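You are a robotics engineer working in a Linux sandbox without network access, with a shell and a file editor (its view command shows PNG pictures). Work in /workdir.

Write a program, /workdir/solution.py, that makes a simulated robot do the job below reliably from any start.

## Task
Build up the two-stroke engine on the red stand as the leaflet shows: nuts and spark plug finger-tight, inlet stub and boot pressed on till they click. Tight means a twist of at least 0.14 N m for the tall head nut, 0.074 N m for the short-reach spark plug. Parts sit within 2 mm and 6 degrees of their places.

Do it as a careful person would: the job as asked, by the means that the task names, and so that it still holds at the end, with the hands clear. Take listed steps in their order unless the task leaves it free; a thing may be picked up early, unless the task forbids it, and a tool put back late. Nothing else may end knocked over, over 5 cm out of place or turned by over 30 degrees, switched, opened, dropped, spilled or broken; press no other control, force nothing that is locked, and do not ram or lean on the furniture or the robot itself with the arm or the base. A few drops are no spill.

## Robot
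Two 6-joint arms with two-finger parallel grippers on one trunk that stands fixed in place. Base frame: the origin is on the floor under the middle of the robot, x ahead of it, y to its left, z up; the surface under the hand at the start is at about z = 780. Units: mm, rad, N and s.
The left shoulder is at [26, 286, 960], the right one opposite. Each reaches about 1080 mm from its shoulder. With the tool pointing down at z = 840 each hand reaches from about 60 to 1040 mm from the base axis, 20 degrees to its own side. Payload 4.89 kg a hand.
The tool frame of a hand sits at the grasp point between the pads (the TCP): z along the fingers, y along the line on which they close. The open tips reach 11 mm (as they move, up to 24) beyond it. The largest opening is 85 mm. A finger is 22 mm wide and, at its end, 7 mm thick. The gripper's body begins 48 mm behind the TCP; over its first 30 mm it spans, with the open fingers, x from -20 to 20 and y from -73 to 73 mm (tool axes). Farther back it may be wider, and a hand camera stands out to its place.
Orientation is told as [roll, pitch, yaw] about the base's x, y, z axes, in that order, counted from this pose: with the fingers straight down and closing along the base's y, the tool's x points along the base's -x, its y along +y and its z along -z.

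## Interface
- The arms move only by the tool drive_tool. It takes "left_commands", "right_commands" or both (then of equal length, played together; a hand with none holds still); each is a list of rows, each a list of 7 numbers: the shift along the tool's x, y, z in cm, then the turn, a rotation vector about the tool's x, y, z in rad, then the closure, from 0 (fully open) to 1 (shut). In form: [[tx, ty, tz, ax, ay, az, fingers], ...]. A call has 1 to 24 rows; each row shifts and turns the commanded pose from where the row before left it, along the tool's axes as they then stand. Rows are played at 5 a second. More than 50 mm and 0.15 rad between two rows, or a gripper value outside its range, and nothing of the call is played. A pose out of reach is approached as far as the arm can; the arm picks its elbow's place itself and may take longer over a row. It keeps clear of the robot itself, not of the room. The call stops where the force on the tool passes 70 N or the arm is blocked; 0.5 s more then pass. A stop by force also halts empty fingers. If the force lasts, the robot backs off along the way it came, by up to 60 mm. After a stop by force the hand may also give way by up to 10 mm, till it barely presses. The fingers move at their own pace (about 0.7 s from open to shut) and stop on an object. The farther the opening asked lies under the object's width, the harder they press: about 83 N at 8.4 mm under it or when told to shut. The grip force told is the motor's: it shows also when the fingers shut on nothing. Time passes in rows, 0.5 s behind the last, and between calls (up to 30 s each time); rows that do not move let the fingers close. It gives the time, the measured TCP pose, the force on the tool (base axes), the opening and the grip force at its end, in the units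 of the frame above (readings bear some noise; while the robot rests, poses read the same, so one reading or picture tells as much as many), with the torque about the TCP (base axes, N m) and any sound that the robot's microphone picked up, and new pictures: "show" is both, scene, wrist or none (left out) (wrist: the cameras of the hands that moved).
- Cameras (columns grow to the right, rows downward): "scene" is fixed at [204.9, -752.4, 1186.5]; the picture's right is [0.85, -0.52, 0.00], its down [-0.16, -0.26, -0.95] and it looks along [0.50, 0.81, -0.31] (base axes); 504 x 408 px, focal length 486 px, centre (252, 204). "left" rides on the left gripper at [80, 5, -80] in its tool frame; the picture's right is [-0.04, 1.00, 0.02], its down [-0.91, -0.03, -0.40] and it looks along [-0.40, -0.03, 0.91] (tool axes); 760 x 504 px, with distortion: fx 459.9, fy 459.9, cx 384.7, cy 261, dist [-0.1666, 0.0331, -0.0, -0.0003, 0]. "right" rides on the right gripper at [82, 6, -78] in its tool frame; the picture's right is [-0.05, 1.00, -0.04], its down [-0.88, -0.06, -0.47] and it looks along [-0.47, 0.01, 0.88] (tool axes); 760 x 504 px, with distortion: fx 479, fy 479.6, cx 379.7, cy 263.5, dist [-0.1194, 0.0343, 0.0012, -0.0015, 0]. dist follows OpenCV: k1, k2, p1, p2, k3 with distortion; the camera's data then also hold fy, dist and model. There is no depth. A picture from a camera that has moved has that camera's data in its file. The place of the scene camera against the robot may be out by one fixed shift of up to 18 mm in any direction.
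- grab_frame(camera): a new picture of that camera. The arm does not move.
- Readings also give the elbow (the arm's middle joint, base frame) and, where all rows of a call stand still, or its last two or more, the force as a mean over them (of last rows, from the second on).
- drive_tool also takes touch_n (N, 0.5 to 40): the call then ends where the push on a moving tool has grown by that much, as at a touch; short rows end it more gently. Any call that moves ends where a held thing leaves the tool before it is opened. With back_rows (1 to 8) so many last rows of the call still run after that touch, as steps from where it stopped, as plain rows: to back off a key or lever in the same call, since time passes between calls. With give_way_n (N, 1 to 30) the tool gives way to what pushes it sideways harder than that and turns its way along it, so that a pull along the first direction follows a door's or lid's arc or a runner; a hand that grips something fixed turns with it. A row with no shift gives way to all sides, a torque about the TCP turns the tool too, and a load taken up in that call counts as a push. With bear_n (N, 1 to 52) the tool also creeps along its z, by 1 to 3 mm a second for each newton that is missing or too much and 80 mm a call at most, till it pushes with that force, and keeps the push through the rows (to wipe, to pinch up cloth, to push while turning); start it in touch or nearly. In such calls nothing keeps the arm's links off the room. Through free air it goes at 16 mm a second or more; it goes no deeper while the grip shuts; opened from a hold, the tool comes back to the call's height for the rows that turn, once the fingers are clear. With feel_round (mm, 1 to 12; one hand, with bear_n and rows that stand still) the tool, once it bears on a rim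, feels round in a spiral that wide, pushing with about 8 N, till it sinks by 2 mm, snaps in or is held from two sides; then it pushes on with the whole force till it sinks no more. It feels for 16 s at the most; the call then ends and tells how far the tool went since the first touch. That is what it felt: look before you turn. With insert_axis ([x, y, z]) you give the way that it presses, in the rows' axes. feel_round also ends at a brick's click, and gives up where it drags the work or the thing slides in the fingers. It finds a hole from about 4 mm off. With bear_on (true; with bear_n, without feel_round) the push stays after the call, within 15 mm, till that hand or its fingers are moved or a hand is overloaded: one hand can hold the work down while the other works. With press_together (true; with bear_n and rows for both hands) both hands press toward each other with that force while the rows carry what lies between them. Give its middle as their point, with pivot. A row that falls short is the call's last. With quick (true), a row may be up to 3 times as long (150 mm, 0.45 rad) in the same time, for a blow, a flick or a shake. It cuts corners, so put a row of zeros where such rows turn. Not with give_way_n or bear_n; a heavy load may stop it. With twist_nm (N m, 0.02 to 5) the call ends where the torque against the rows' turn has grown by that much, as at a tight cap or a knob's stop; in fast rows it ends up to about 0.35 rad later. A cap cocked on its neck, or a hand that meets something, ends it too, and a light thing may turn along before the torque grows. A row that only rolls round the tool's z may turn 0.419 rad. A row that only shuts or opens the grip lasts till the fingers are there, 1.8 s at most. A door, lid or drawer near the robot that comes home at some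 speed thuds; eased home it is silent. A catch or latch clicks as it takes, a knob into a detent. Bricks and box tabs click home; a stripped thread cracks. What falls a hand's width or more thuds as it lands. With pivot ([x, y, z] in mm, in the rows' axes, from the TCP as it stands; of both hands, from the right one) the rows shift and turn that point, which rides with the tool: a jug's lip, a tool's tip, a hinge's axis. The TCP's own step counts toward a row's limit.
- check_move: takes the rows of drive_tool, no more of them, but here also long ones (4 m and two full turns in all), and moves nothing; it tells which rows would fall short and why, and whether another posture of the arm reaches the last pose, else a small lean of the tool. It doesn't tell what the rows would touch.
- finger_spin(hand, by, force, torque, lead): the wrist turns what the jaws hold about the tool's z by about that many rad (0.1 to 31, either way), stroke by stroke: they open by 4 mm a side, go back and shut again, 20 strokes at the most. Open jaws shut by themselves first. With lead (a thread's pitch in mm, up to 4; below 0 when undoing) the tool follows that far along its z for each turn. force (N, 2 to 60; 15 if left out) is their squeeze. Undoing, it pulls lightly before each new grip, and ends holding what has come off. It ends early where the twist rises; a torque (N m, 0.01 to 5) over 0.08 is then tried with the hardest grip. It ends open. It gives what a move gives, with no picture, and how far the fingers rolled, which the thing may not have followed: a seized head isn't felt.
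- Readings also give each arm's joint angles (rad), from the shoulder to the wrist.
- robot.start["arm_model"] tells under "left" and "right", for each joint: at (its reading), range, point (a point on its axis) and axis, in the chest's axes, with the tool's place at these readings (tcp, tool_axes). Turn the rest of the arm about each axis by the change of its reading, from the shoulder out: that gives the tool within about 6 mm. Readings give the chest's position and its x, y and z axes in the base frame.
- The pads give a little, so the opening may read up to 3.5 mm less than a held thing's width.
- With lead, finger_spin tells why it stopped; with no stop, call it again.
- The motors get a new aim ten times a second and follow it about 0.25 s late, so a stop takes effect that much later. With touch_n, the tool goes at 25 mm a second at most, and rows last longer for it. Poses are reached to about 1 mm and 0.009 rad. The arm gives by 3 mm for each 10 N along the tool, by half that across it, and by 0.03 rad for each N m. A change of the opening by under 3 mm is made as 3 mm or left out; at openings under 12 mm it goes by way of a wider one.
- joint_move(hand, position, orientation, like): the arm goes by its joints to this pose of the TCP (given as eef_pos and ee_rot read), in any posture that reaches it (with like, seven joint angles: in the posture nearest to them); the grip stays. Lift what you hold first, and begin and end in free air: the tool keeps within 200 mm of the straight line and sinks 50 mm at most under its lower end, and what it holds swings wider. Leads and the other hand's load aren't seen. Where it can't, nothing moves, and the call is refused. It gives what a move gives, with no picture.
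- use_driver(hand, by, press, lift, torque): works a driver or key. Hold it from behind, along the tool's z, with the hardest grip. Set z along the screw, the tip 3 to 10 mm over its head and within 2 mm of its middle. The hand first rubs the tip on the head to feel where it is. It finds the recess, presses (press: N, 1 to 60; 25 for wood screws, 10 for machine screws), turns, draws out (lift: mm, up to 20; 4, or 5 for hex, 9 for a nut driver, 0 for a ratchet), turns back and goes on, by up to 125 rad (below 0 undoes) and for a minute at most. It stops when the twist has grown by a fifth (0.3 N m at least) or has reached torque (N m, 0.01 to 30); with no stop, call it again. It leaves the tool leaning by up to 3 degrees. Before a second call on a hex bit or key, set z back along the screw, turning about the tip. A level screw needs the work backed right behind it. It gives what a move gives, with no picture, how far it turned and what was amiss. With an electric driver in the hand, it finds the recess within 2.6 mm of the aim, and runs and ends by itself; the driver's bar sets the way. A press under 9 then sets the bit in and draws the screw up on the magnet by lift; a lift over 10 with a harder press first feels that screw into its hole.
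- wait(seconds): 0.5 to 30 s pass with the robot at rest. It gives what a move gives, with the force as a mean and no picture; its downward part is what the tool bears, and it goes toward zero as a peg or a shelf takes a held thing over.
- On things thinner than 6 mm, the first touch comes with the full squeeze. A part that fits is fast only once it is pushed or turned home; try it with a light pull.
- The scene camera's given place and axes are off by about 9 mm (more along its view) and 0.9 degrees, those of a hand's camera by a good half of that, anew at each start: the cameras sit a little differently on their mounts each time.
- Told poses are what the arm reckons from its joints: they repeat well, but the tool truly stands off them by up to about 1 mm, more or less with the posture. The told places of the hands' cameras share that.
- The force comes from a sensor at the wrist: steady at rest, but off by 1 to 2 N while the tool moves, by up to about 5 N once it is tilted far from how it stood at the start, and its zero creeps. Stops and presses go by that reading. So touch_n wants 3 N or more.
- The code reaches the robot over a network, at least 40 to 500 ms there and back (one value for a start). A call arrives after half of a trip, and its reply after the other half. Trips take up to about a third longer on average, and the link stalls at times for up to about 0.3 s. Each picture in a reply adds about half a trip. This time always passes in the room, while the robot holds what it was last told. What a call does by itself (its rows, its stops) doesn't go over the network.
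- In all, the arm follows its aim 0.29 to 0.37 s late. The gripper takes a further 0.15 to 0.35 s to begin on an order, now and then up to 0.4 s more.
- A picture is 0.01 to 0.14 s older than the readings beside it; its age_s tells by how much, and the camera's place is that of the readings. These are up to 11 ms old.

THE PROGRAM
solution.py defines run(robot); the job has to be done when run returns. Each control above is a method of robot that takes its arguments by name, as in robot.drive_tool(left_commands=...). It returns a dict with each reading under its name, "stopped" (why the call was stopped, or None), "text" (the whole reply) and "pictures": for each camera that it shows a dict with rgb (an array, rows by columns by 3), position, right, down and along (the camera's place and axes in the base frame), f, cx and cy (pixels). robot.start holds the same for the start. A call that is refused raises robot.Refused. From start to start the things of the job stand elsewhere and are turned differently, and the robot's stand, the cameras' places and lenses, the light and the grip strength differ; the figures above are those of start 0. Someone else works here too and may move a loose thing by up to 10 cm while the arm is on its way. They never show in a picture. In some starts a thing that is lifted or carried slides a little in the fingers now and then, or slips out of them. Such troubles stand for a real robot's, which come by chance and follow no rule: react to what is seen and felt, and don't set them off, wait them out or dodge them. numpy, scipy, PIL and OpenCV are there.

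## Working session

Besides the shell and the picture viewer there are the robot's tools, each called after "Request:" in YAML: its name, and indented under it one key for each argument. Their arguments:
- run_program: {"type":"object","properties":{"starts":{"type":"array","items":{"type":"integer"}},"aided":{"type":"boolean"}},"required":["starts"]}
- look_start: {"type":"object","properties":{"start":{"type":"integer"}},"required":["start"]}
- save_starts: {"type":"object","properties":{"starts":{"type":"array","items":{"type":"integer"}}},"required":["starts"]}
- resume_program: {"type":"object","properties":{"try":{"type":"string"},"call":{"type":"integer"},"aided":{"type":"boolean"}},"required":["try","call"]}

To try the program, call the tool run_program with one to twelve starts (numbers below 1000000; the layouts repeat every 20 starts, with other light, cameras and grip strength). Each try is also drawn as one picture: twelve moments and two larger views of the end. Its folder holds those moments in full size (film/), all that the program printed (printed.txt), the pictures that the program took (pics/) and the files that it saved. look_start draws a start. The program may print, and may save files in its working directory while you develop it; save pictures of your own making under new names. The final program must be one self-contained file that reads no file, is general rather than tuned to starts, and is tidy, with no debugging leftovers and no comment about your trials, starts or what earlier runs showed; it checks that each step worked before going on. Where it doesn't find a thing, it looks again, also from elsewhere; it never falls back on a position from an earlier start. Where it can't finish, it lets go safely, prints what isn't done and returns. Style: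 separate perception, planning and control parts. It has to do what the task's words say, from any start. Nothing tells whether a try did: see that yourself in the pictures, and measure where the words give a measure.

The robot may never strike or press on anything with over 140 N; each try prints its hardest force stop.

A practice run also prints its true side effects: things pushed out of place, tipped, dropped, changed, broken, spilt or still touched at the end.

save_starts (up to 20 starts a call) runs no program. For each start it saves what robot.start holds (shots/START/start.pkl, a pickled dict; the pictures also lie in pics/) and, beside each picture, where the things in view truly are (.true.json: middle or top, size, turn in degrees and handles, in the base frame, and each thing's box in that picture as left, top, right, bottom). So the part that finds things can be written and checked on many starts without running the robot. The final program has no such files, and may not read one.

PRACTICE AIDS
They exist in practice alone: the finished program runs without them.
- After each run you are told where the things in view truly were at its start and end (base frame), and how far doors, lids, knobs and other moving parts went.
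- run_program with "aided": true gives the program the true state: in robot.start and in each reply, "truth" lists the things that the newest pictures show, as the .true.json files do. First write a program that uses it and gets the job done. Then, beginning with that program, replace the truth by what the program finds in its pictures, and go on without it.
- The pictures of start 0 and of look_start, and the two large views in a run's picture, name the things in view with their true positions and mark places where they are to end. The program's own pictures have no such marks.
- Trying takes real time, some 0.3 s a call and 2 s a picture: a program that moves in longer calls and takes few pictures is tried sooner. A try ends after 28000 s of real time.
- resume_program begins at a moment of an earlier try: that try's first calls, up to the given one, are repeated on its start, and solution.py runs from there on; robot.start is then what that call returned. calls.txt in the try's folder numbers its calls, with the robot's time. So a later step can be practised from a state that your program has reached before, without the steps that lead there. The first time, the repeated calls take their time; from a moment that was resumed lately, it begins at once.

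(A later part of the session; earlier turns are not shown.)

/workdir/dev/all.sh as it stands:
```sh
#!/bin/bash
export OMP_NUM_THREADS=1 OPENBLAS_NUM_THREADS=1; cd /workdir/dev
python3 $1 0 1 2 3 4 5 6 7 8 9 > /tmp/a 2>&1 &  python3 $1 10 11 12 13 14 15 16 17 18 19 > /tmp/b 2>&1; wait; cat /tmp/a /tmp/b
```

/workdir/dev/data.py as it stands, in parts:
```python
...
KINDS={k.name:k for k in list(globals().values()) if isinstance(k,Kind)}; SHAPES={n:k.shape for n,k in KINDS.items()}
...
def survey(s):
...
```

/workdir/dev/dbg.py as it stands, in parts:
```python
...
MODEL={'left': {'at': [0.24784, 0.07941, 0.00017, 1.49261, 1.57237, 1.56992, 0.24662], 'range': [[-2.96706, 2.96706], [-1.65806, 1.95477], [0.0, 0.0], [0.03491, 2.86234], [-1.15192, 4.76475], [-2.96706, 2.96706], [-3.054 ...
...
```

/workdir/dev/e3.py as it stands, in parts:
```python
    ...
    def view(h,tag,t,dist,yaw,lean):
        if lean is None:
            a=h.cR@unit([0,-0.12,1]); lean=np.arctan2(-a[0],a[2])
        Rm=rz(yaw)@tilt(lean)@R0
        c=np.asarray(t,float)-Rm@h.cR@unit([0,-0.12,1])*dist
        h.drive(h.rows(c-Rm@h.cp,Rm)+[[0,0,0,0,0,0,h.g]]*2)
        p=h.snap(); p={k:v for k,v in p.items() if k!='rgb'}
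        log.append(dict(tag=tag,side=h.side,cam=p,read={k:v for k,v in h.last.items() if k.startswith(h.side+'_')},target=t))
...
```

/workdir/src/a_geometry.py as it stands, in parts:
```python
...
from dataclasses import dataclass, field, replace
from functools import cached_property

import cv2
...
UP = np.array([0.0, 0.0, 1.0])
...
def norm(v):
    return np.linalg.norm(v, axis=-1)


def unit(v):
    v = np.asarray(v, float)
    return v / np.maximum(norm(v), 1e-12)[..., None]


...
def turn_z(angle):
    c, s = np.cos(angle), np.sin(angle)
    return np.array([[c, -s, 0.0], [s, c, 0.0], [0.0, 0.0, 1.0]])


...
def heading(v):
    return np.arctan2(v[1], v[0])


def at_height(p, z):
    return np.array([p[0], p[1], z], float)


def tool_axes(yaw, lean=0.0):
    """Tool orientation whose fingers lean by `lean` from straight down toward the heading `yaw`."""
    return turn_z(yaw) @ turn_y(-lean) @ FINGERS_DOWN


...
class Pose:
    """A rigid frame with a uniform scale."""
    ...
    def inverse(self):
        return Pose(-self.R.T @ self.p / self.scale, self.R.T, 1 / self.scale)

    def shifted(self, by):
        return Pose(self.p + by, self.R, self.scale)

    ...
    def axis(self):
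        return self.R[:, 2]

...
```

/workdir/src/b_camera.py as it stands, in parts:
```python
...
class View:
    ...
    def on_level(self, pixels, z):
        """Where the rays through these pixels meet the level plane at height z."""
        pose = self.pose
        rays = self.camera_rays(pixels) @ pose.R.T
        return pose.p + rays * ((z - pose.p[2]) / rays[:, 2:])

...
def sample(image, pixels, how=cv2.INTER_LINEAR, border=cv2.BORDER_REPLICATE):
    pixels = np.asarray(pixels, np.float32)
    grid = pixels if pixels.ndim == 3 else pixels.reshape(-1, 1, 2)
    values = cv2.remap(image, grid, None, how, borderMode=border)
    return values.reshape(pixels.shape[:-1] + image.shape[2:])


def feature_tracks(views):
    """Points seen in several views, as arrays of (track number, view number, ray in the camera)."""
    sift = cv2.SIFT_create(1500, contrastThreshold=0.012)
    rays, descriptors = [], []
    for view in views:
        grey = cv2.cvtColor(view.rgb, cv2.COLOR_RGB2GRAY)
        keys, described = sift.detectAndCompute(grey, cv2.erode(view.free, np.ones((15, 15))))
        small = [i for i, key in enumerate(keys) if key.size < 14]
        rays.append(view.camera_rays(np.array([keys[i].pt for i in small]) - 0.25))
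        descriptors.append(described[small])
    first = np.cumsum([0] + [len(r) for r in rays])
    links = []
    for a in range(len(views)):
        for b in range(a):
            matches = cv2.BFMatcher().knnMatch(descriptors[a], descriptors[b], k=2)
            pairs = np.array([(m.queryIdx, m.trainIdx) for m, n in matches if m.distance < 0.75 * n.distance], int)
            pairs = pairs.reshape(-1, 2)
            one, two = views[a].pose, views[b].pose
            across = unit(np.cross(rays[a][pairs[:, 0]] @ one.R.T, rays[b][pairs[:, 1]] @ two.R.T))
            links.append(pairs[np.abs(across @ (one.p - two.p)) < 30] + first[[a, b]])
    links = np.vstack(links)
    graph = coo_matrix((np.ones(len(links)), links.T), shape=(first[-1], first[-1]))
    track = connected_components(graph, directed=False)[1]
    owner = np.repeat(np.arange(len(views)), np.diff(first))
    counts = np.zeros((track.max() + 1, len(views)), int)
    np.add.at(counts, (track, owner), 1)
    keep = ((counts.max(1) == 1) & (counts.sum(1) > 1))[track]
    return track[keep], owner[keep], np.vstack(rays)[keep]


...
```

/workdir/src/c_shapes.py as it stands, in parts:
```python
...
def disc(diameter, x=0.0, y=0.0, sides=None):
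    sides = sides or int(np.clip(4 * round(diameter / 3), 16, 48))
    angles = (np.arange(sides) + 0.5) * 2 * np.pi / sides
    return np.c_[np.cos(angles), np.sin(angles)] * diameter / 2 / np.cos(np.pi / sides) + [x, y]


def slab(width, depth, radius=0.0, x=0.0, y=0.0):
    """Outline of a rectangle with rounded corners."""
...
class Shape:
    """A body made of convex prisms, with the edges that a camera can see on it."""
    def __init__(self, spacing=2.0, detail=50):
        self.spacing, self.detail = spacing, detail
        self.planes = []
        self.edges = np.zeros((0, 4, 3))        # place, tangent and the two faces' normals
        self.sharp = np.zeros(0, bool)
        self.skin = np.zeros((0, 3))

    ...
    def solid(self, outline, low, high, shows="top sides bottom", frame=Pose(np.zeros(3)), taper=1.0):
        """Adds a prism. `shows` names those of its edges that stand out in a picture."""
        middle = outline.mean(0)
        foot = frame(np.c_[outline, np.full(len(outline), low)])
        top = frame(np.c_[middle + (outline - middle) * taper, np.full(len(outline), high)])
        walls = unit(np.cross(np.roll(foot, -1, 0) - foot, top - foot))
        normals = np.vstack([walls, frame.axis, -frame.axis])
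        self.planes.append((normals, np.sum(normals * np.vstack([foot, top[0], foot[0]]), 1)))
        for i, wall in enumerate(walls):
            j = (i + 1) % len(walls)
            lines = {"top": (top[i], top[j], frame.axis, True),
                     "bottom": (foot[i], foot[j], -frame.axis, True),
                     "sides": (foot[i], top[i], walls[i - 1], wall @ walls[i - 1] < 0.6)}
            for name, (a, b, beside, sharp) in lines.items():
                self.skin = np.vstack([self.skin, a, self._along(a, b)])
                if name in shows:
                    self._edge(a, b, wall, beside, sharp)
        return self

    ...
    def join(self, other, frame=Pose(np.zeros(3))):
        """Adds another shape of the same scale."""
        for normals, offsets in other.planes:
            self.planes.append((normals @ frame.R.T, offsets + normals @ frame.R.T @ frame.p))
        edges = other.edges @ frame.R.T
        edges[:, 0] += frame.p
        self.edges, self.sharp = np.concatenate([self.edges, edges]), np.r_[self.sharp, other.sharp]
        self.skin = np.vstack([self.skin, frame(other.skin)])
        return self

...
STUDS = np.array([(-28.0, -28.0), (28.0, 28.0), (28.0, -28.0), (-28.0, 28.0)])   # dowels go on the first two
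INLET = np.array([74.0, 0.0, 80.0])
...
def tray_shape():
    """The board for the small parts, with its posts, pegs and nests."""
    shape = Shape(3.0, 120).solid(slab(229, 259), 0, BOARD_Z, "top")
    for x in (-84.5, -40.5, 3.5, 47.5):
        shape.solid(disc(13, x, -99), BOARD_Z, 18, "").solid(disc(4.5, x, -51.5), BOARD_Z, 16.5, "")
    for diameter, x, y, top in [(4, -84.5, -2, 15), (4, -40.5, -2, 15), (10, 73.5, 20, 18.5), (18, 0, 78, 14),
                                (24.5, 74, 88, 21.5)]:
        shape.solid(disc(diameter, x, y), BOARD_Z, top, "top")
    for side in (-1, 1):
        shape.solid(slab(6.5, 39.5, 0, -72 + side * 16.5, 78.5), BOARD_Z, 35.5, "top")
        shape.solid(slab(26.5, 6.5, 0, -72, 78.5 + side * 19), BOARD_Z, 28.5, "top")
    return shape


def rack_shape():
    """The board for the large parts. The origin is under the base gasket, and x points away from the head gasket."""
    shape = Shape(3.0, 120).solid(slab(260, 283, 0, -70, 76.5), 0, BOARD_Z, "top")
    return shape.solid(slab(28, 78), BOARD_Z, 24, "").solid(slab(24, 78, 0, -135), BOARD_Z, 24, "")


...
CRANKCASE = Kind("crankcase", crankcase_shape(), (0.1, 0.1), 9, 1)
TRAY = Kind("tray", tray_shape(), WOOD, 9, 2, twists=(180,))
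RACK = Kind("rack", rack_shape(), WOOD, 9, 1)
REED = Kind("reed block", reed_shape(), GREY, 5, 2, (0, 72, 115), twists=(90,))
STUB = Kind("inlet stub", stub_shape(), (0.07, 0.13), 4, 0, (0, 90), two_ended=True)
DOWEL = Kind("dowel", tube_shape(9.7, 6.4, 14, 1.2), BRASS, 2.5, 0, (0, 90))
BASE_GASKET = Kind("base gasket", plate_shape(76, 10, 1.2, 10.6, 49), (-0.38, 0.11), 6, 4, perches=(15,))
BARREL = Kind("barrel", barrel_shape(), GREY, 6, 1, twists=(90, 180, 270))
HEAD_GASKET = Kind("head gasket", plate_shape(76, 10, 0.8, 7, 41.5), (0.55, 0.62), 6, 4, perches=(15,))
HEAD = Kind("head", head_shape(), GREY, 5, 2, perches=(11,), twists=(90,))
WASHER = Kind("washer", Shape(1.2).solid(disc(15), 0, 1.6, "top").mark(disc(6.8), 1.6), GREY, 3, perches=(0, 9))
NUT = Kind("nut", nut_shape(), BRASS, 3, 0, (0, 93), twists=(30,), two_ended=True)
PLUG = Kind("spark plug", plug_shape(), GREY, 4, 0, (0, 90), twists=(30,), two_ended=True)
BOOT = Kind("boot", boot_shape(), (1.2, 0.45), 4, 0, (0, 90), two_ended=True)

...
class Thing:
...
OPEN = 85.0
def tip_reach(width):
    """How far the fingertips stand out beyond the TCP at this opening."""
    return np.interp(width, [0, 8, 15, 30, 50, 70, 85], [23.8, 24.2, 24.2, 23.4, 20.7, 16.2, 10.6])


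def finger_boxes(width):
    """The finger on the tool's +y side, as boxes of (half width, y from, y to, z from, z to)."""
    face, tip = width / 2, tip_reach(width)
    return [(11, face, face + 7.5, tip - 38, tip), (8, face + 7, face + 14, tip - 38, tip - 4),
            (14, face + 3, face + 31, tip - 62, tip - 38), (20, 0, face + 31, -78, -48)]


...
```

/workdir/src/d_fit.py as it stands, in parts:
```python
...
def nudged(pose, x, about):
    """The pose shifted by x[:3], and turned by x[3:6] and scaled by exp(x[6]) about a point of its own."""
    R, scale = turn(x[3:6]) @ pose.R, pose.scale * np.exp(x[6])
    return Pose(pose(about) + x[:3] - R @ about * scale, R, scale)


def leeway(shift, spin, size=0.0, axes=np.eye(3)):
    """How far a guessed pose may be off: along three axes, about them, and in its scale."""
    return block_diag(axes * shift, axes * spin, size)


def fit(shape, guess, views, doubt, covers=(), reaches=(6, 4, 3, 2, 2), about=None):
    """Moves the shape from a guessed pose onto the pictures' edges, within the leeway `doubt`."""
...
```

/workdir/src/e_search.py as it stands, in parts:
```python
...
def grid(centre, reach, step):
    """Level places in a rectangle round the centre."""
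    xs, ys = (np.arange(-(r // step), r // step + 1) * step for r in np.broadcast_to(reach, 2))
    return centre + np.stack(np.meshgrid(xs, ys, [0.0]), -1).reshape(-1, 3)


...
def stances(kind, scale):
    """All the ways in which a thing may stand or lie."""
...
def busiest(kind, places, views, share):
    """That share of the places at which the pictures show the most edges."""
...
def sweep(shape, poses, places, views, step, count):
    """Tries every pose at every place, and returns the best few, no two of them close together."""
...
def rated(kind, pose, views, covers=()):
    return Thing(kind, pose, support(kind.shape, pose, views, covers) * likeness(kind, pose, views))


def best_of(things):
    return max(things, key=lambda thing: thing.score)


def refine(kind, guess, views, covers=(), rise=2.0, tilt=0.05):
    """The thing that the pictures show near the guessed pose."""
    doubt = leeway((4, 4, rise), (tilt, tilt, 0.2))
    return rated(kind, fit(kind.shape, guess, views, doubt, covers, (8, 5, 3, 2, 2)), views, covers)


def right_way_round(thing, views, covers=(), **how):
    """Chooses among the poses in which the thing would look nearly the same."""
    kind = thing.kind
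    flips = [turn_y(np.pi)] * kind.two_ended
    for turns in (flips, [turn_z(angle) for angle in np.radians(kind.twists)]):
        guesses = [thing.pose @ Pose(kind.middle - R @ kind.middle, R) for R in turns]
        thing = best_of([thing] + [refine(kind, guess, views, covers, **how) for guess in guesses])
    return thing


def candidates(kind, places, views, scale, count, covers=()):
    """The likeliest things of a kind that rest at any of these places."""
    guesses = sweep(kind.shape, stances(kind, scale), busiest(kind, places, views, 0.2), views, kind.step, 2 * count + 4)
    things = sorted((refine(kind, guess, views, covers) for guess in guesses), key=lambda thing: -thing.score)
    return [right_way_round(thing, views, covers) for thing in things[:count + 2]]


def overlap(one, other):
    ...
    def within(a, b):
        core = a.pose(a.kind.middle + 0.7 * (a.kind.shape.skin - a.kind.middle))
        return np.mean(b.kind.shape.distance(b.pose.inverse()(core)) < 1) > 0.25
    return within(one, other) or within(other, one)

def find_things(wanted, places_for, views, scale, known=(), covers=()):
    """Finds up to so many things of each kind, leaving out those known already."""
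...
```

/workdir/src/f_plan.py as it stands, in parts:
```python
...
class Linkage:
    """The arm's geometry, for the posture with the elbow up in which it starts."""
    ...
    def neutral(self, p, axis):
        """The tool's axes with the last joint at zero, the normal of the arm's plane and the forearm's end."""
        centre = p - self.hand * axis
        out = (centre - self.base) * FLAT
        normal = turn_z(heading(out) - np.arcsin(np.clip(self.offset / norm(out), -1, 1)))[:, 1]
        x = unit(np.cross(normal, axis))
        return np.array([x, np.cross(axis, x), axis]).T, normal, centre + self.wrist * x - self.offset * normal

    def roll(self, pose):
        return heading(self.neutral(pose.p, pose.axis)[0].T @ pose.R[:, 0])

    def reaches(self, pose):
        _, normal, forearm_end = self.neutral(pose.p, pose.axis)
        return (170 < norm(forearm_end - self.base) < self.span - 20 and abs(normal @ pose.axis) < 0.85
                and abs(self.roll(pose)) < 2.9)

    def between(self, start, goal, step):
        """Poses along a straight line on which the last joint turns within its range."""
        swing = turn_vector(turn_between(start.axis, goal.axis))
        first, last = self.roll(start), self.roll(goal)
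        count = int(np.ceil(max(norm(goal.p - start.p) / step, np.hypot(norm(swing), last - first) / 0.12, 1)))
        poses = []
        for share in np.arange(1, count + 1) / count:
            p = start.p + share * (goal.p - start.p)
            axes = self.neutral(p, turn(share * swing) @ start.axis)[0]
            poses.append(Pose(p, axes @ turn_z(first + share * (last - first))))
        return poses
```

View /workdir/v/a.png

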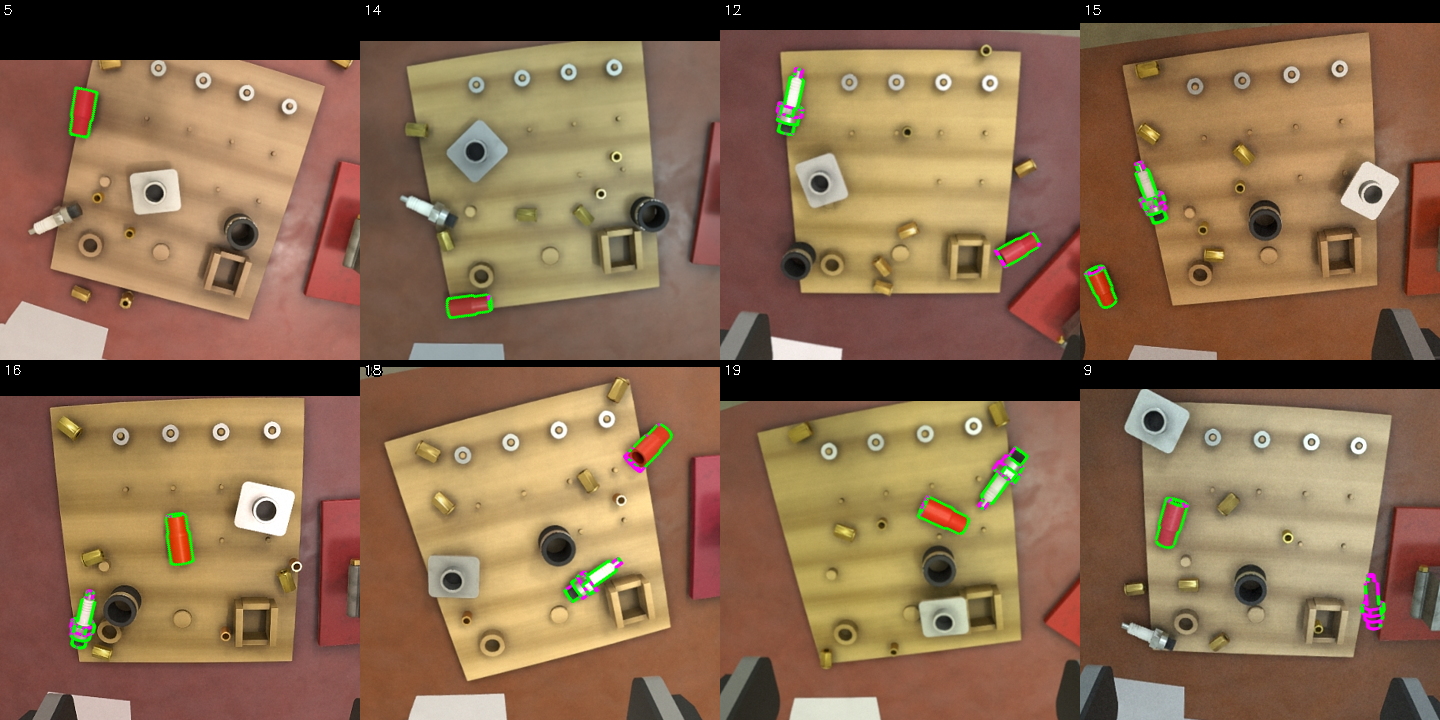

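```bash
cd /workdir && python3 - <<'E'
s=open('src/c_shapes.py').read()
s=s.replace('(1.2, 0.45), 4','(1.45, 0.55), 4')
s=s.replace("        self.planes = []\n","        self.planes, self.corners = [], []\n")
s=s.replace("        for i, wall in enumerate(walls):","        self.corners.append(np.vstack([foot, top]))\n        for i, wall in enumerate(walls):")
s=s.replace("        edges = other.edges @ frame.R.T\n","        self.corners += [frame(corners) for corners in other.corners]\n        edges = other.edges @ frame.R.T\n")
s=s.replace("disc(13, x, -99)","disc(11, x, -99)").replace("slab(28, 78)","slab(28, 84)").replace("slab(24, 78,","slab(24, 84,")
open('src/c_shapes.py','w').write(s)
s=open('src/e_search.py').read()
a=s.index('    kind = thing.kind\n    flips'); b=s.index('def candidates')
s=s[:a]+'''    kind = thing.kind
    lying = abs(thing.pose.axis[2]) < 0.7
    for across, angles in ((True, (-20, 20) * lying), (True, (180,) * kind.two_ended), (False, kind.twists)):
        pose = thing.pose
        hinge = pose.axis if not across else unit(np.cross(UP, pose.axis)) if lying else pose.R[:, 1]
        guesses = [nudged(pose, np.r_[0, 0, 0, hinge * angle, 0], kind.middle) for angle in np.radians(angles)]
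        thing = best_of([thing] + [refine(kind, guess, views, covers, **how) for guess in guesses])
    return thing


'''+s[b:]
s=s.replace('''(core)) < 1) > 0.25
    return within(one, other) or within(other, one)''','''(core)) < -0.8) > 0.25
    return within(one, other) or within(other, one) or (one.kind is other.kind and norm(one.middle - other.middle) < 8)''')
open('src/e_search.py','w').write(s)
s=open('src/f_plan.py').read()
s=s.replace('''    def between(self''','''    def knuckles(self, pose):
        """Points on the housings of the three wrist joints."""
        _, normal, forearm_end = self.neutral(pose.p, pose.axis)
        middles = np.array([pose.p - self.hand * pose.axis, forearm_end + self.offset * normal, forearm_end])
        return (middles[:, None] + 62 * unit(list(product((-1, 0, 1), repeat=3)))).reshape(-1, 3)

    def strain(self, pose):
        """A small cost for poses near the wrist's limits."""
        normal = self.neutral(pose.p, pose.axis)[1]
        return 0.03 * self.roll(pose) ** 2 + 2 * (normal @ pose.axis) ** 4

    def between(self''')
open('src/f_plan.py','w').write(s)
s=open('src/a_geometry.py').read()
s=s.replace("from functools import cached_property\n","from functools import cached_property, lru_cache\nfrom itertools import product\n")
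open('src/a_geometry.py','w').write(s)
E
cat > src/f_room.py <<'E'
# =====================================================================================
# Planning: room for the hand
# =====================================================================================

class Relief:
    """The heights of all that stands on the bench, on a square grid round a centre."""

    def __init__(self, table_z, bodies, centre, cell, known=None, cells=1200):
        self.cell, self.origin = cell, centre[:2] - cell * cells / 2
        heights = np.full((cells, cells), table_z, np.float32)
        for corners in sorted((pose(c) for shape, pose in bodies for c in shape.corners), key=lambda c: c[:, 2].max()):
            self._fill(heights, corners, corners[:, 2].max())
        if known is not None:
            # Away from the ground that has been looked over, tall things may stand.
            away = cv2.distanceTransform(self._fill(np.ones((cells, cells), np.uint8), known, 0), cv2.DIST_L2, 3)
            heights = np.maximum(heights, np.float32(table_z) + np.clip(2 * (away * cell - 90), 0, 300))
        self._grown = {0: heights}

    def _fill(self, image, points, value):
        outline = np.round((points[:, :2] - self.origin) / self.cell * 16).astype(np.int32)
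        return cv2.fillConvexPoly(image, cv2.convexHull(outline), float(value), shift=4)

    def heights(self, points, margin=0):
        """The height under each point, with every outline grown (or shrunk) by the margin."""
        if margin not in self._grown:
            size = 2 * round(abs(margin) / self.cell) + 1
            reshape = cv2.dilate if margin > 0 else cv2.erode
            self._grown[margin] = reshape(self._grown[0], cv2.getStructuringElement(cv2.MORPH_ELLIPSE, (size, size)))
        heights = self._grown[margin]
        columns, rows = np.clip(np.round((points[:, :2] - self.origin) / self.cell), 0, len(heights) - 1).astype(int).T
        return heights[rows, columns]

    def rise(self, points, margin=0):
        """How far the points would have to be raised to be clear."""
        return float(np.max(self.heights(points, margin) - points[:, 2]))


def box_points(low, high, spacing):
    points = np.array(list(product(*(np.linspace(a, b, int((b - a) / spacing) + 2) for a, b in zip(low, high)))))
    return points[(np.isclose(points, low) | np.isclose(points, high)).any(1)]


@lru_cache(maxsize=None)
def hand_points(width):
    """Points on the gripper and its camera, in the tool's frame."""
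    finger = np.vstack([box_points((-half, near, back), (half, far, tip), spacing)
                        for (half, near, far, back, tip), spacing in zip(finger_boxes(width), (2, 2.5, 4, 4))])
    bevel = np.abs(finger[:, 0]) + finger[:, 2] > tip_reach(width) + 9.4
    body = [np.c_[disc(78, sides=60), np.full(60, z)] for z in range(-80, -200, -8)]
    return np.vstack([finger[~bevel], finger[~bevel] * [1, -1, 1], *body, box_points((40, -22, -120), (66, 22, -92), 4),
                      box_points((64, -24, -115), (108, 28, -66), 4)])


def arm_points(linkage, pose, width):
    return np.vstack([pose(hand_points(round(width))), linkage.knuckles(pose)])


def route(linkage, relief, start, goal, width, carried=np.zeros((0, 3))):
    """Poses that lead up, across and down to the goal, well over all that stands in between."""
    ends = [Pose(at_height(pose.p, max(start.p[2], goal.p[2])), pose.R) for pose in (start, goal)]
    rise = max(relief.rise(np.vstack([arm_points(linkage, pose, width), pose(carried)]), 16)
               for pose in [ends[0], *linkage.between(*ends, 15.0)])
    return [pose.shifted(UP * max(0.0, rise + 18)) for pose in ends] + [goal]


E
cat > src/f_steps.py <<'E'
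# =====================================================================================
# Planning: the leaflet's steps, and how to take each part to its seat
# =====================================================================================

@dataclass(eq=False)
class Step:
    """One part to be put on. Heights are those of the part's foot over its seat."""
    kind: Kind
    seat: tuple                 # in the engine's frame
    meets: float                # height at which it meets the stud, spigot or hole that guides it
    rests: float = 0.0          # height at which it stays till it is pressed or turned home
    may_fall: float = 0.0       # how far it may slide down by itself, where the fingers can't follow
    on: Kind = CRANKCASE        # the part that centres it
    pitch: float = 0.0          # of its thread
    torque: float = 0.0         # N m; well over the least that counts as tight
    clicks: bool = False


STEPS = [
    Step(REED, (INLET[0], 0, 55), 25, may_fall=12),
    Step(STUB, (INLET[0], 0, 84), 11, rests=1.3, on=REED, clicks=True),
    *[Step(DOWEL, (x, y, 87), 103, may_fall=90) for x, y in STUDS[:2]],
    Step(BASE_GASKET, (0, 0, 92), 98, may_fall=40),
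    Step(BARREL, (0, 0, 80.2), 96.8),
    Step(HEAD_GASKET, (0, 0, 159.2), 30.8, may_fall=8),
    Step(HEAD, (0, 0, 160), 30),
    *[Step(WASHER, (x, y, 176), 14, may_fall=12) for x, y in STUDS],
    *[Step(NUT, (x, y, 177.6), 12.4, rests=7.6, pitch=1.0, torque=0.26) for x, y in STUDS],
    Step(PLUG, (0, 0, 160.9), 10.3, rests=7.4, on=HEAD, pitch=1.25, torque=0.16),
    Step(BOOT, (0, 0, 200.6), 21.3, rests=1.6, on=PLUG, clicks=True),
]


@dataclass
class Hold:
    """How a kind of part is gripped. Each grip tells the fingers' angle to its axis, the height of the spot that
    they aim at, how far their tips pass it, and how far it lies toward their lower edge. Earlier grips are better."""
    side: str
    width: float
    squeeze: float
    grips: list
    sides: int = 24             # from how many sides round its axis
    wall: float = 0.0           # distance from the axis of the wall that is gripped


HOLDS = {
    REED: Hold("right", 21.7, 6, [(0, 33, 2.5, 0), (0.6, 34.5, 3, 7), (1.0, 35, 4, 7)]),
    STUB: Hold("right", 30.6, 4, [(0, 17, 5, 0), (0, 24, 4, 0), (0.5, 22, 3, 0), (0.85, 22, 4, 0), (1.1, 22, 4, 0)]),
    DOWEL: Hold("right", 9.9, 6, [(0.5, 10.5, 2.5, 4), (0.5, 11.5, 2, 7), (0.4, 12.5, 1, 0), (0, 9, 4, 0), (0, 9, 3, 7),
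                                  (1.25, 9, 1.5, 0), (0, 12, 1.5, 0), (0, 12, 1.5, 4), (0, 12, 1.5, 7)]),
    BASE_GASKET: Hold("left", 76, 0, [(0, 0, 3.5, 0)], 4),
    BARREL: Hold("left", 24.4, 9, [(0, 59, 4, 0)], 2, 29.8),
    HEAD_GASKET: Hold("left", 76, 3, [(0, 0, 3, 0)], 4),
    HEAD: Hold("left", 22.9, 9, [(0, 17, 4, 0)], 2, 30.8),
    WASHER: Hold("right", 15, 6, [(0, 0, 2, 0), (0, 0, 0, 0)]),
    NUT: Hold("right", 13.8, 7, [(0, 14, 5, 0), (1.07, 13, 1, 0), (1.25, 13, 2, 0), (0.9, 14, 0, 0), (0.5, 14, 3, 0)]),
    PLUG: Hold("right", 12.4, 6, [(0, 46, 6, 0), (1.07, 42, 5, 0), (0.85, 43, 4, 0), (1.25, 41, 5, 0), (0.85, 46, 1, 0)]),
    BOOT: Hold("right", 19, 4, [(0, 38, 6, 0), (1.07, 33, 4, 0), (0.85, 35, 3, 0), (1.25, 33, 4, 0), (0.85, 37, 1, 0)]),
}
CRAMP = {7: 0.0, 4: 0.3, 2.5: 0.8, 1.5: 2.0, 0.5: 5.0, 0: 9.0, -2: 20.0}   # cost of having so many mm to spare


@dataclass
class Grasp:
    held: Pose                  # the part in the tool's frame
    width: float
    cost: float
    label: tuple                # grasps with the same label differ only by a turn that leaves the part the same
    opening: float = OPEN

    def tool_at(self, part):
        tool = part @ self.held.inverse()
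        return Pose(tool.p, tool.R)


@dataclass
class Placing:
    part: Pose
    fall: float                 # how far over that pose the fingers have to let go
    cost: float


def grasps(thing):
    """The ways to grip the thing from above, with the fingers closing about level."""
    kind, pose, hold = thing.kind, thing.pose, HOLDS[thing.kind]
    width = hold.width * pose.scale
    grips = list(hold.grips)
    if kind.two_ended and pose.tilt > 2.2:
        grips += [(np.pi - angle, kind.height - height, *rest) for angle, height, *rest in grips]
    first = heading(pose.R[2]) if hold.sides > 4 else 0.0
    for (rank, (angle, height, past, aside)), k, sign in product(enumerate(grips), range(hold.sides), (1, -1)):
        R = tool_axes(first + 2 * np.pi * k / hold.sides, sign * angle)
        _, closing, down = (pose.R @ R)[2]
        if abs(closing) < 0.15 and down < -0.6:
            spot = (UP * height + sign * hold.wall * R[:, 1]) * pose.scale
            tool = Pose(spot - R @ [sign * aside, 0, tip_reach(width) - past], R)
            cost = 0.5 * rank + 0.3 * (sign * angle < 0) + 5 * abs(closing)
            label = (rank, sign, k if kind.folds else 0)
            yield Grasp(replace(tool.inverse(), scale=pose.scale), width, cost, label)


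def picks(thing, linkage, relief):
    """The grasps for which there is room where the thing lies, the best first."""
    found = []
    for grasp in grasps(thing):
        tool = grasp.tool_at(thing.pose)
        if linkage.reaches(tool):
            shut = arm_points(linkage, tool, grasp.width)
            for gap, extra in ((9, 0.0), (4.5, 1.0)):
                opening = min(grasp.width + gap, OPEN)
                points = arm_points(linkage, tool, opening)
                for margin, cramp in CRAMP.items():
                    if relief.rise(points, margin) < 0.6 and relief.rise(shut, min(margin, 0)) < 0.6:
                        cost = grasp.cost + extra + cramp + linkage.strain(tool)
                        found.append(replace(grasp, opening=opening, cost=cost))
                        break
    return sorted(found, key=lambda grasp: grasp.cost)


def best_placing(grasp, poses, may_fall, linkage, relief):
    """The one of these poses to which the part, held so, is taken most easily; None if there is none."""
    found = []
    for pose in poses:
        tool = grasp.tool_at(pose)
        if linkage.reaches(tool) and linkage.reaches(tool.shifted(UP * 100)):
            points = arm_points(linkage, tool, min(grasp.width + 7, OPEN))
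            for margin in (7, 4, 2.5, 1.5):
                fall = max(0.0, relief.rise(points, margin))
                if fall <= may_fall + 0.6:
                    found.append(Placing(pose, fall, CRAMP[margin] + 0.12 * fall + linkage.strain(tool)))
    return min(found, key=lambda placing: placing.cost, default=None)


def turned_about(pose, middle, count):
    """The pose, turned in so many even steps about the upright through a point."""
    turns = [turn_z(2 * np.pi * k / count) for k in range(count)]
    return [Pose(middle - R @ middle, R) @ pose for R in turns]


def best_transfer(options, poses, may_fall, linkage, relief):
    """The best (cost, grasp, placing) that takes a thing to one of the poses. The cost is infinite if none does."""
    best, tried = (np.inf, None, None), set()
    for grasp in options:
        if grasp.cost < best[0] and grasp.label not in tried:
            tried.add(grasp.label)
            placing = best_placing(grasp, poses, may_fall, linkage, relief)
            if placing and grasp.cost + placing.cost < best[0]:
                best = (grasp.cost + placing.cost, grasp, placing)
    return best


E
cat > src/e_world.py <<'E'
# =====================================================================================
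# Perception: what is known of the bench
# =====================================================================================

def spot_engine(view, table_z):
    """The engine, roughly, in one picture from afar."""
    places = busiest(CRANKCASE, grid(view.on_level([view.centre], table_z)[0], 280, 9), [view], 0.5)
    guesses = sweep(CRANKCASE.shape, stances(CRANKCASE, 1.0), places, [view], 9, 6)
    return measure_engine(guesses, [view], 0)


def measure_engine(guesses, views, rise):
    doubt = leeway((9, 9, rise), (0, 0, 0.2), 0.05)
    poses = [fit(CRANKCASE.shape, guess, views, doubt, (), (12, 9, 6, 4, 3, 2, 2), np.zeros(3)) for guess in guesses]
    return best_of(rated(CRANKCASE, pose, views) for pose in poses)


def find_engine(rough, views):
    """The engine's place and size, from calibrated views and a rough pose."""
    poses = [Pose(UP * z, rough.R, size) for size in (0.95, 1.0, 1.05) for z in range(-24, 25, 6)]
    return measure_engine(sweep(CRANKCASE.shape, poses, grid(rough.p, 48, 6), views, 6, 3), views, 9)


class Bench:
    """The engine with the parts put on it so far, the two boards, and the parts that still lie about."""

    def __init__(self, engine):
        self.engine = engine                    # its pose; the origin is on the table
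        self.fitted = {}                        # for each step done, the part's pose in the engine's frame
        self.boards = {}
        self.loose = []

    def engine_shape(self):
        shape = Shape().join(CRANKCASE.shape)
        for step, pose in self.fitted.items():
            shape.join(step.kind.shape, pose)
        return shape

    def covers(self):
        return [(self.engine_shape(), self.engine)]

    def bodies(self, things):
        return self.covers() + [(thing.kind.shape, thing.pose) for thing in [*self.boards.values(), *things]]

    def relief(self, centre, cell, without=None):
        bodies = self.bodies(thing for thing in self.loose if thing is not without)
        known = np.vstack([[(0, -700, 0), (0, 700, 0)]] + [pose(shape.corners[0]) for shape, pose in bodies])
        return Relief(self.engine.p[2], bodies, centre, cell, known)

    def seat(self, step):
        """The pose in which the step's part belongs."""
        foot = np.array(step.seat, float)
        for done, pose in self.fitted.items():
            if done.kind is step.on:
                foot[:2] = pose(UP * (foot[2] + step.meets - pose.p[2]))[:2]
        return self.engine @ Pose(foot)

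    def search(self, wanted, centre, reach, views, known=()):
        """Finds things that rest on the table, the boards or the engine, or across a board's edge."""
        ground = Relief(self.engine.p[2], self.bodies([]), centre, 2.0, cells=400)

        def places_for(step):
            places = grid(at_height(centre, 0), reach, step)
            low, high = ground.heights(places, -6), ground.heights(places, 20)
            edge = (high - low > 4) & (high - low < 14)
            levels = np.r_[ground.heights(places), high[edge], (low + high)[edge] / 2]
            return np.vstack([places, places[edge], places[edge]]) + np.outer(levels, UP)

        fitted = [Thing(step.kind, self.engine @ pose) for step, pose in self.fitted.items()]
        known = [*known, *self.loose, *self.boards.values(), *fitted, Thing(CRANKCASE, self.engine)]
        return find_things(wanted, places_for, views, self.engine.scale, known)

    def find_tray(self, centre, views):
        places = grid(at_height(centre, self.engine.p[2]), 150, TRAY.step)
        guesses = sweep(TRAY.shape, stances(TRAY, self.engine.scale), places, views, TRAY.step, 8)
        level = dict(rise=0.5, tilt=0.0)
        return best_of(right_way_round(refine(TRAY, guess, views, **level), views, **level) for guess in guesses)

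    def place_rack(self):
        """The rack lies under the two gaskets."""
        base, head = (next(thing.pose.p for thing in self.loose if thing.kind is kind) for kind in (BASE_GASKET, HEAD_GASKET))
        scale = self.engine.scale
        self.boards[RACK] = Thing(RACK, Pose(base - UP * RACK.height * scale, turn_z(heading(base - head)), scale))

    def free_spots(self, without, count):
        """Places on and beside the tray where a thing can be put down, the roomiest first."""
        tray = self.boards[TRAY].pose
        relief = self.relief(tray.p, 2.0, without)
        spots = tray(grid(np.array([40.0, 0.0, 0.0]), (140, 100), 10))
        spots[:, 2] = relief.heights(spots)
        spots = spots[(relief.heights(spots, 14) - relief.heights(spots, -14) < 0.5) & (spots[:, 2] < tray.p[2] + 11)]
        room = sum(relief.heights(spots, r) - relief.heights(spots, -min(r, 32)) < 0.5 for r in (20, 26, 32, 40, 50))
        return spots[np.argsort(norm(spots - tray.p) / 500 - room)[:count]]


E
cat > dev/t7.py <<'E'
from data import *
exec(open('dbg.py').read().split('def arms')[0].split('def look')[1].split('\n',4)[4])
N={'reed':REED,'gree':BASE_GASKET,'finn':BARREL,'copp':HEAD_GASKET,'cyli':HEAD,'holl':DOWEL,'head':WASHER,'rubb':STUB,'tall':NUT}
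LK={k:Linkage(MODEL[k],np.array([0,0,960.])) for k in MODEL}
for s in map(int,sys.argv[1:]):
    V,T=survey(s); t0=time.time(); E,Y=[Pose(*x) for x in pickle.load(open(f'cal/w{s}.pkl','rb'))]
    b=Bench(E); B=[v for v in V if v.side=='right' and v.tag=='board']
    if os.environ.get('FIND'):
        b.boards[TRAY]=b.find_tray(E.p+[-40,-265,0],B[:1]+B[3:4]); b.boards[TRAY]=refine(TRAY,b.boards[TRAY].pose,B,rise=.5,tilt=0)
        b.loose=b.search({REED:1,STUB:1,DOWEL:2,WASHER:4,NUT:4,PLUG:1,BOOT:1},b.boards[TRAY].pose.p,210,B)
        b.loose+=b.search({BASE_GASKET:1,HEAD_GASKET:1,BARREL:1,HEAD:1},E.p+[-30,260,9],(240,170),[v for v in V if v.side=='left' and v.tag=='board'])
        F=b.loose+[b.boards[TRAY]]
        pickle.dump([(f.kind.name,f.pose.p,f.pose.R,f.pose.scale,f.score) for f in F],open(f'cal/f{s}.pkl','wb'))
        o=[]
        for k in [TRAY,REED,STUB,DOWEL,WASHER,NUT,PLUG,BOOT,BASE_GASKET,HEAD_GASKET,BARREL,HEAD]:
            o.append(k.name[:2].upper())
            for f in F:
                if f.kind is k:
                    d=min([norm(np.array(t['centre'])-f.middle) for t in T if N.get(t['name'][:4]) is k]+[999])
                    o.append('%.0f'%(f.score*100)+('' if d<8 or d==999 else '?'))
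        print(s,' '.join(o),'t %.0f'%(time.time()-t0),flush=True); continue
    F=[Thing(KINDS[n],Pose(p,R,k),c) for n,p,R,k,c in pickle.load(open(f'cal/f{s}.pkl','rb'))]
    b.boards[TRAY]=F.pop(); b.loose=F; b.place_rack(); o=[]
    for st in STEPS:
        lk=LK[HOLDS[st.kind].side]; seat=b.seat(st).shifted(UP*st.rests*E.scale); res=[]
        for t in [t for t in b.loose if t.kind is st.kind]:
            P=picks(t,lk,b.relief(t.middle,.5,t))
            res.append((*best_transfer(P,turned_about(seat,seat.p,st.kind.folds or 24),st.may_fall*E.scale,lk,b.relief(seat.p,.5,t)),t,P[0].cost if P else 99))
        c,g,p,t,pc=min(res,key=lambda r:r[0]); b.loose.remove(t); b.fitted[st]=Pose(np.array(st.seat,float))
        o.append(st.kind.name[:2]+('%.1f'%c if c<3 else '[%.1f pick %.1f any %.1f fall %.0f g%s]'%(c,g.cost,pc,p.fall,g.label[:2]) if g else '[none, any %.1f]'%pc))
    print(s,' '.join(o),'t %.0f'%(time.time()-t0),flush=True)
E
sed -i 's/perches=(15,))/perches=(15, 24))/; s/perches=(11,)/perches=(0, 11, 20)/; s/GREY, 6, 1, twists/GREY, 6, 1, perches=(0, 10), twists/' src/c_shapes.py
FIND=1 dev/all.sh t7.py
```

```text
Traceback (most recent call last):
  File "/workdir/dev/t7.py", line 9, in <module>
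    b.boards[TRAY]=b.find_tray(E.p+[-40,-265,0],B[:1]+B[3:4]); b.boards[TRAY]=refine(TRAY,b.boards[TRAY].pose,B,rise=.5,tilt=0)
                   ~~~~~~~~~~~^^^^^^^^^^^^^^^^^^^^^^^^^^^^^^^
  File "/workdir/src/e_world.py", line 77, in find_tray
    return best_of(right_way_round(refine(TRAY, guess, views, **level), views, **level) for guess in guesses)
  File "/workdir/src/e_search.py", line 71, in best_of
    return max(things, key=lambda thing: thing.score)
  File "/workdir/src/e_world.py", line 77, in <genexpr>
    return best_of(right_way_round(refine(TRAY, guess, views, **level), views, **level) for guess in guesses)
                   ~~~~~~~~~~~~~~~^^^^^^^^^^^^^^^^^^^^^^^^^^^^^^^^^^^^^^^^^^^^^^^^^^^^^
  File "/workdir/src/e_search.py", line 84, in right_way_round
    for across, angles in ((True, (-20, 20) * lying), (True, (180,) * kind.two_ended), (False, kind.twists)):
                                  ~~~~~~~~~~^~~~~~~
TypeError: can't multiply sequence by non-int of type 'numpy.bool'
Traceback (most recent call last):
  File "/workdir/dev/t7.py", line 9, in <module>
    b.boards[TRAY]=b.find_tray(E.p+[-40,-265,0],B[:1]+B[3:4]); b.boards[TRAY]=refine(TRAY,b.boards[TRAY].pose,B,rise=.5,tilt=0)
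                   ~~~~~~~~~~~^^^^^^^^^^^^^^^^^^^^^^^^^^^^^^^
  File "/workdir/src/e_world.py", line 77, in find_tray
    return best_of(right_way_round(refine(TRAY, guess, views, **level), views, **level) for guess in guesses)
  File "/workdir/src/e_search.py", line 71, in best_of
    return max(things, key=lambda thing: thing.score)
  File "/workdir/src/e_world.py", line 77, in <genexpr>
    return best_of(right_way_round(refine(TRAY, guess, views, **level), views, **level) for guess in guesses)
                   ~~~~~~~~~~~~~~~^^^^^^^^^^^^^^^^^^^^^^^^^^^^^^^^^^^^^^^^^^^^^^^^^^^^^
  File "/workdir/src/e_search.py", line 84, in right_way_round
    for across, angles in ((True, (-20, 20) * lying), (True, (180,) * kind.two_ended), (False, kind.twists)):
                                  ~~~~~~~~~~^~~~~~~
TypeError: can't multiply sequence by non-int of type 'numpy.bool'
```

```bash
cd /workdir && sed -i 's/lying = abs(thing.pose.axis\[2\]) < 0.7/lying = bool(abs(thing.pose.axis[2]) < 0.7)/' src/e_search.py && sed -i 's/perches=(15, 24))/perches=(5, 24))/; s/perches=(0, 11, 20)/perches=(5, 20)/; s/perches=(0, 10), twists/perches=(0, 9), twists/' src/c_shapes.py && python3 - <<'E'
s=open('/workdir/src/e_world.py').read()
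s=s.replace("ground = Relief(self.engine.p[2], self.bodies([]), centre, 2.0, cells=400)","ground = Relief(self.engine.p[2], self.covers() + [(TRAY.shape, self.boards[TRAY].pose)], centre, 2.0, cells=400)")
s=s.replace("the table, the boards or the engine, or across a board's edge","the table, the tray or the engine, or across a low edge")
open('/workdir/src/e_world.py','w').write(s)
E
FIND=1 dev/all.sh t7.py
```

```text
Traceback (most recent call last):
  File "/workdir/dev/t7.py", line 10, in <module>
    b.loose=b.search({REED:1,STUB:1,DOWEL:2,WASHER:4,NUT:4,PLUG:1,BOOT:1},b.boards[TRAY].pose.p,210,B)
            ~~~~~~~~^^^^^^^^^^^^^^^^^^^^^^^^^^^^^^^^^^^^^^^^^^^^^^^^^^^^^^^^^^^^^^^^^^^^^^^^^^^^^^^^^^
  File "/workdir/src/e_world.py", line 71, in search
    return find_things(wanted, places_for, views, self.engine.scale, known)
  File "/workdir/src/e_search.py", line 111, in find_things
    for thing in candidates(kind, places_for(kind.step), views, scale, count, covers)]
                 ~~~~~~~~~~^^^^^^^^^^^^^^^^^^^^^^^^^^^^^^^^^^^^^^^^^^^^^^^^^^^^^^^^^^
  File "/workdir/src/e_search.py", line 94, in candidates
    guesses = sweep(kind.shape, stances(kind, scale), busiest(kind, places, views, 0.2), views, kind.step, 2 * count + 4)
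                                                      ~~~~~~~^^^^^^^^^^^^^^^^^^^^^^^^^^
  File "/workdir/src/e_search.py", line 34, in busiest
    total += np.sqrt(np.abs(sample(cv2.blur(norm(view.edges) ** 2, (size, size)), pixels))) * view.sees(pixels)
                            ~~~~~~^^^^^^^^^^^^^^^^^^^^^^^^^^^^^^^^^^^^^^^^^^^^^^^^^^^^^^^
  File "/workdir/src/b_camera.py", line 87, in sample
    values = cv2.remap(image, grid, None, how, borderMode=border)
cv2.error: OpenCV(4.12.0) /io/opencv/modules/imgproc/src/imgwarp.cpp:1713: error: (-215:Assertion failed) dst.cols < SHRT_MAX && dst.rows < SHRT_MAX && src.cols < SHRT_MAX && src.rows < SHRT_MAX in function 'remap'

Traceback (most recent call last):
  File "/workdir/dev/t7.py", line 10, in <module>
    b.loose=b.search({REED:1,STUB:1,DOWEL:2,WASHER:4,NUT:4,PLUG:1,BOOT:1},b.boards[TRAY].pose.p,210,B)
            ~~~~~~~~^^^^^^^^^^^^^^^^^^^^^^^^^^^^^^^^^^^^^^^^^^^^^^^^^^^^^^^^^^^^^^^^^^^^^^^^^^^^^^^^^^
  File "/workdir/src/e_world.py", line 71, in search
    return find_things(wanted, places_for, views, self.engine.scale, known)
  File "/workdir/src/e_search.py", line 111, in find_things
    for thing in candidates(kind, places_for(kind.step), views, scale, count, covers)]
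                 ~~~~~~~~~~^^^^^^^^^^^^^^^^^^^^^^^^^^^^^^^^^^^^^^^^^^^^^^^^^^^^^^^^^^
  File "/workdir/src/e_search.py", line 94, in candidates
    guesses = sweep(kind.shape, stances(kind, scale), busiest(kind, places, views, 0.2), views, kind.step, 2 * count + 4)
                                                      ~~~~~~~^^^^^^^^^^^^^^^^^^^^^^^^^^
  File "/workdir/src/e_search.py", line 34, in busiest
    total += np.sqrt(np.abs(sample(cv2.blur(norm(view.edges) ** 2, (size, size)), pixels))) * view.sees(pixels)
                            ~~~~~~^^^^^^^^^^^^^^^^^^^^^^^^^^^^^^^^^^^^^^^^^^^^^^^^^^^^^^^
  File "/workdir/src/b_camera.py", line 87, in sample
    values = cv2.remap(image, grid, None, how, borderMode=border)
cv2.error: OpenCV(4.12.0) /io/opencv/modules/imgproc/src/imgwarp.cpp:1713: error: (-215:Assertion failed) dst.cols < SHRT_MAX && dst.rows < SHRT_MAX && src.cols < SHRT_MAX && src.rows < SHRT_MAX in function 'remap'
```

```bash
cd /workdir && dev/all.sh t7.py
```

```text
Traceback (most recent call last):
  File "/workdir/dev/t7.py", line 29, in <module>
    c,g,p,t,pc=min(res,key=lambda r:r[0]); b.loose.remove(t); b.fitted[st]=Pose(np.array(st.seat,float))
               ~~~^^^^^^^^^^^^^^^^^^^^^^^
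ValueError: min() iterable argument is empty
Traceback (most recent call last):
  File "/workdir/dev/t7.py", line 29, in <module>
    c,g,p,t,pc=min(res,key=lambda r:r[0]); b.loose.remove(t); b.fitted[st]=Pose(np.array(st.seat,float))
               ~~~^^^^^^^^^^^^^^^^^^^^^^^
ValueError: min() iterable argument is empty
```

```bash
cd /workdir && python3 - <<'E'
s=open('/workdir/src/b_camera.py').read()
a=s.index("    pixels = np.asarray(pixels, np.float32)\n    grid"); b=s.index("def feature_tracks")
s=s[:a]+'''    count = pixels.size // 2
    padded = np.zeros((count // 256 + 1, 256, 2), np.float32)
    padded.reshape(-1, 2)[:count] = pixels.reshape(-1, 2)
    values = cv2.remap(image, padded, None, how, borderMode=border)
    return values.reshape(-1, *image.shape[2:])[:count].reshape(pixels.shape[:-1] + image.shape[2:])


'''+s[b:]
open('/workdir/src/b_camera.py','w').write(s)
E
FIND=1 dev/all.sh t7.py 2>&1 | tail -22;  dev/all.sh t7.py | tail -22
```

```text
0 TR 67 RE 67 IN 75 DO 74 WA 84 83 83 81 NU 56 54 54 50 SP 56 BO 73 BA 82 HE 82 BA 80 HE 38 t 32
1 TR 73 RE 75 IN 80 DO 55 51? WA 84 81 81 63 NU 56 56 55 50 SP 57 BO 78 BA 89 HE 87 BA 87 HE 66 t 37
2 TR 73 RE 73 IN 77 DO 73 65 WA 83 83 81 81 NU 58 57 56 47 SP 52 BO 66 BA 91 HE 90 BA 87 HE 69 t 31
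3 TR 77 RE 72 IN 80 DO 63 54 WA 88 87 87 86 NU 53 53 50 50 SP 50 BO 70 BA 91 HE 90 BA 85 HE 62 t 37
4 TR 74 RE 69 IN 73 DO 54 47 WA 83 82 80 80 NU 43 41 38 37 SP 49 BO 70 BA 75 HE 75 BA 71 HE 64 t 43
5 TR 73 RE 75 IN 77 DO 67 59 WA 85 84 84 82? NU 59 48 47? 45 SP 51 BO 77 BA 67 HE 71 BA 73 HE 54 t 29
6 TR 75 RE 76 IN 80 DO 64? 58 WA 90 89 87 86 NU 60 60? 60? 54 SP 58 BO 76 BA 93 HE 90 BA 85 HE 70 t 32
7 TR 74 RE 72 IN 76 DO 56 54 WA 81 80 79 79 NU 53 52 51 43 SP 46 BO 76 BA 85 HE 79 BA 76 HE 55 t 31
8 TR 67 RE 69 IN 73 DO 65 63 WA 86 85 85 84 NU 53 48 48 47 SP 49 BO 68 BA 89 HE 90 BA 89 HE 65 t 34
9 TR 70 RE 79 IN 79 DO 64 48 WA 83 83 83 82? NU 58 54 54 46 SP 59 BO 68 BA 81 HE 87 BA 82 HE 40 t 37
10 TR 70 RE 51 IN 73 DO 63 61? WA 78 76 76 75 NU 56 54 52 50 SP 51 BO 66 BA 87 HE 79 BA 84 HE 62 t 39
11 TR 64 RE 64 IN 74 DO 55 48 WA 83 83 83 83 NU 58 56 56 53 SP 50 BO 75 BA 86 HE 85 BA 85 HE 66 t 40
12 TR 68 RE 71 IN 72 DO 67 51 WA 86 86 85 85 NU 50 47 46 44 SP 49 BO 75 BA 86 HE 87 BA 81 HE 63 t 30
13 TR 56 RE 65 IN 71 DO 55 53 WA 75 75 73 73 NU 51 51 47 47 SP 53 BO 70 BA 88 HE 79 BA 82 HE 45 t 34
14 TR 69 RE 77 IN 73 DO 67 66 WA 90 89 87 85 NU 54 51 49 46 SP 53 BO 75 BA 80 HE 82 BA 85 HE 61 t 41
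15 TR 72 RE 74 IN 79 DO 65 61 WA 80 80 80 79 NU 55 54 54 53 SP 57 BO 60 BA 85 HE 88 BA 81 HE 65 t 30
16 TR 77 RE 76 IN 78 DO 74 61 WA 82 81 81 79 NU 57 55 43 SP 54 BO 51 BA 78 HE 80 BA 78 HE 60 t 31
17 TR 64 RE 72 IN 78 DO 73 64 WA 83 83 83 82 NU 60 57 57 33 SP 62 BO 73 BA 87 HE 85 BA 81 HE 60 t 33
18 TR 70 RE 74 IN 77 DO 67 44 WA 84 83 83 83 NU 54 52 52 50 SP 54 BO 67 BA 80 HE 73 BA 72 HE 55 t 42
19 TR 65 RE 65 IN 72 DO 53 47 WA 83 82 82 81 NU 49 48 40 38 SP 51 BO 64 BA 91 HE 90 BA 82 HE 65 t 33
Traceback (most recent call last):
  File "/workdir/dev/t7.py", line 29, in <module>
    c,g,p,t,pc=min(res,key=lambda r:r[0]); b.loose.remove(t); b.fitted[st]=Pose(np.array(st.seat,float))
               ~~~^^^^^^^^^^^^^^^^^^^^^^^
ValueError: min() iterable argument is empty
10 re[none, any 99.0] in0.0 do0.5 do0.9 ba2.1 ba0.1 he0.3 he0.2 wa1.4 wa1.4 wa1.4 wa1.4 nu1.0 nu[20.5 pick 20.5 any 20.5 fall 0 g(1, 1)] nu[none, any 99.0] nu[none, any 99.0] sp0.5 bo2.3 t 10
11 re0.4 in0.1 do0.4 do0.7 ba1.1 ba0.1 he0.0 he0.1 wa1.4 wa1.4 wa1.4 wa1.4 nu1.0 nu0.6 nu[none, any 99.0] nu[none, any 99.0] sp[8.4 pick 8.4 any 8.4 fall 0 g(4, 1)] bo1.1 t 10
12 re0.2 in0.0 do0.3 do[3.3 pick 0.1 any 0.1 fall 19 g(0, 1)] ba0.9 ba0.0 he0.0 he[none, any 0.2] wa1.3 wa[none, any 0.3] wa1.3 wa1.3 nu[none, any 99.0] nu[none, any 99.0] nu0.7 nu[none, any 99.0] sp1.1 bo[none, any 99.0] t 10
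13 re0.1 in0.0 do0.5 do0.7 ba1.0 ba0.2 he[none, any 99.0] he0.4 wa1.3 wa1.3 wa1.3 wa1.3 nu0.7 nu0.7 nu[none, any 99.0] nu[none, any 99.0] sp0.5 bo0.6 t 11
14 re0.0 in0.1 do0.5 do0.6 ba1.1 ba0.1 he[none, any 99.0] he0.1 wa1.3 wa1.3 wa1.4 wa1.4 nu0.6 nu0.7 nu0.8 nu1.8 sp0.7 bo[none, any 99.0] t 11
15 re0.1 in0.1 do0.5 do0.5 ba1.0 ba0.1 he0.0 he0.2 wa1.4 wa1.4 wa1.4 wa1.4 nu0.5 nu0.7 nu2.3 nu[4.8 pick 4.8 any 4.8 fall 0 g(3, 1)] sp0.7 bo[7.5 pick 7.5 any 7.5 fall 0 g(3, 1)] t 13
Traceback (most recent call last):
  File "/workdir/dev/t7.py", line 29, in <module>
    c,g,p,t,pc=min(res,key=lambda r:r[0]); b.loose.remove(t); b.fitted[st]=Pose(np.array(st.seat,float))
               ~~~^^^^^^^^^^^^^^^^^^^^^^^
ValueError: min() iterable argument is empty
```

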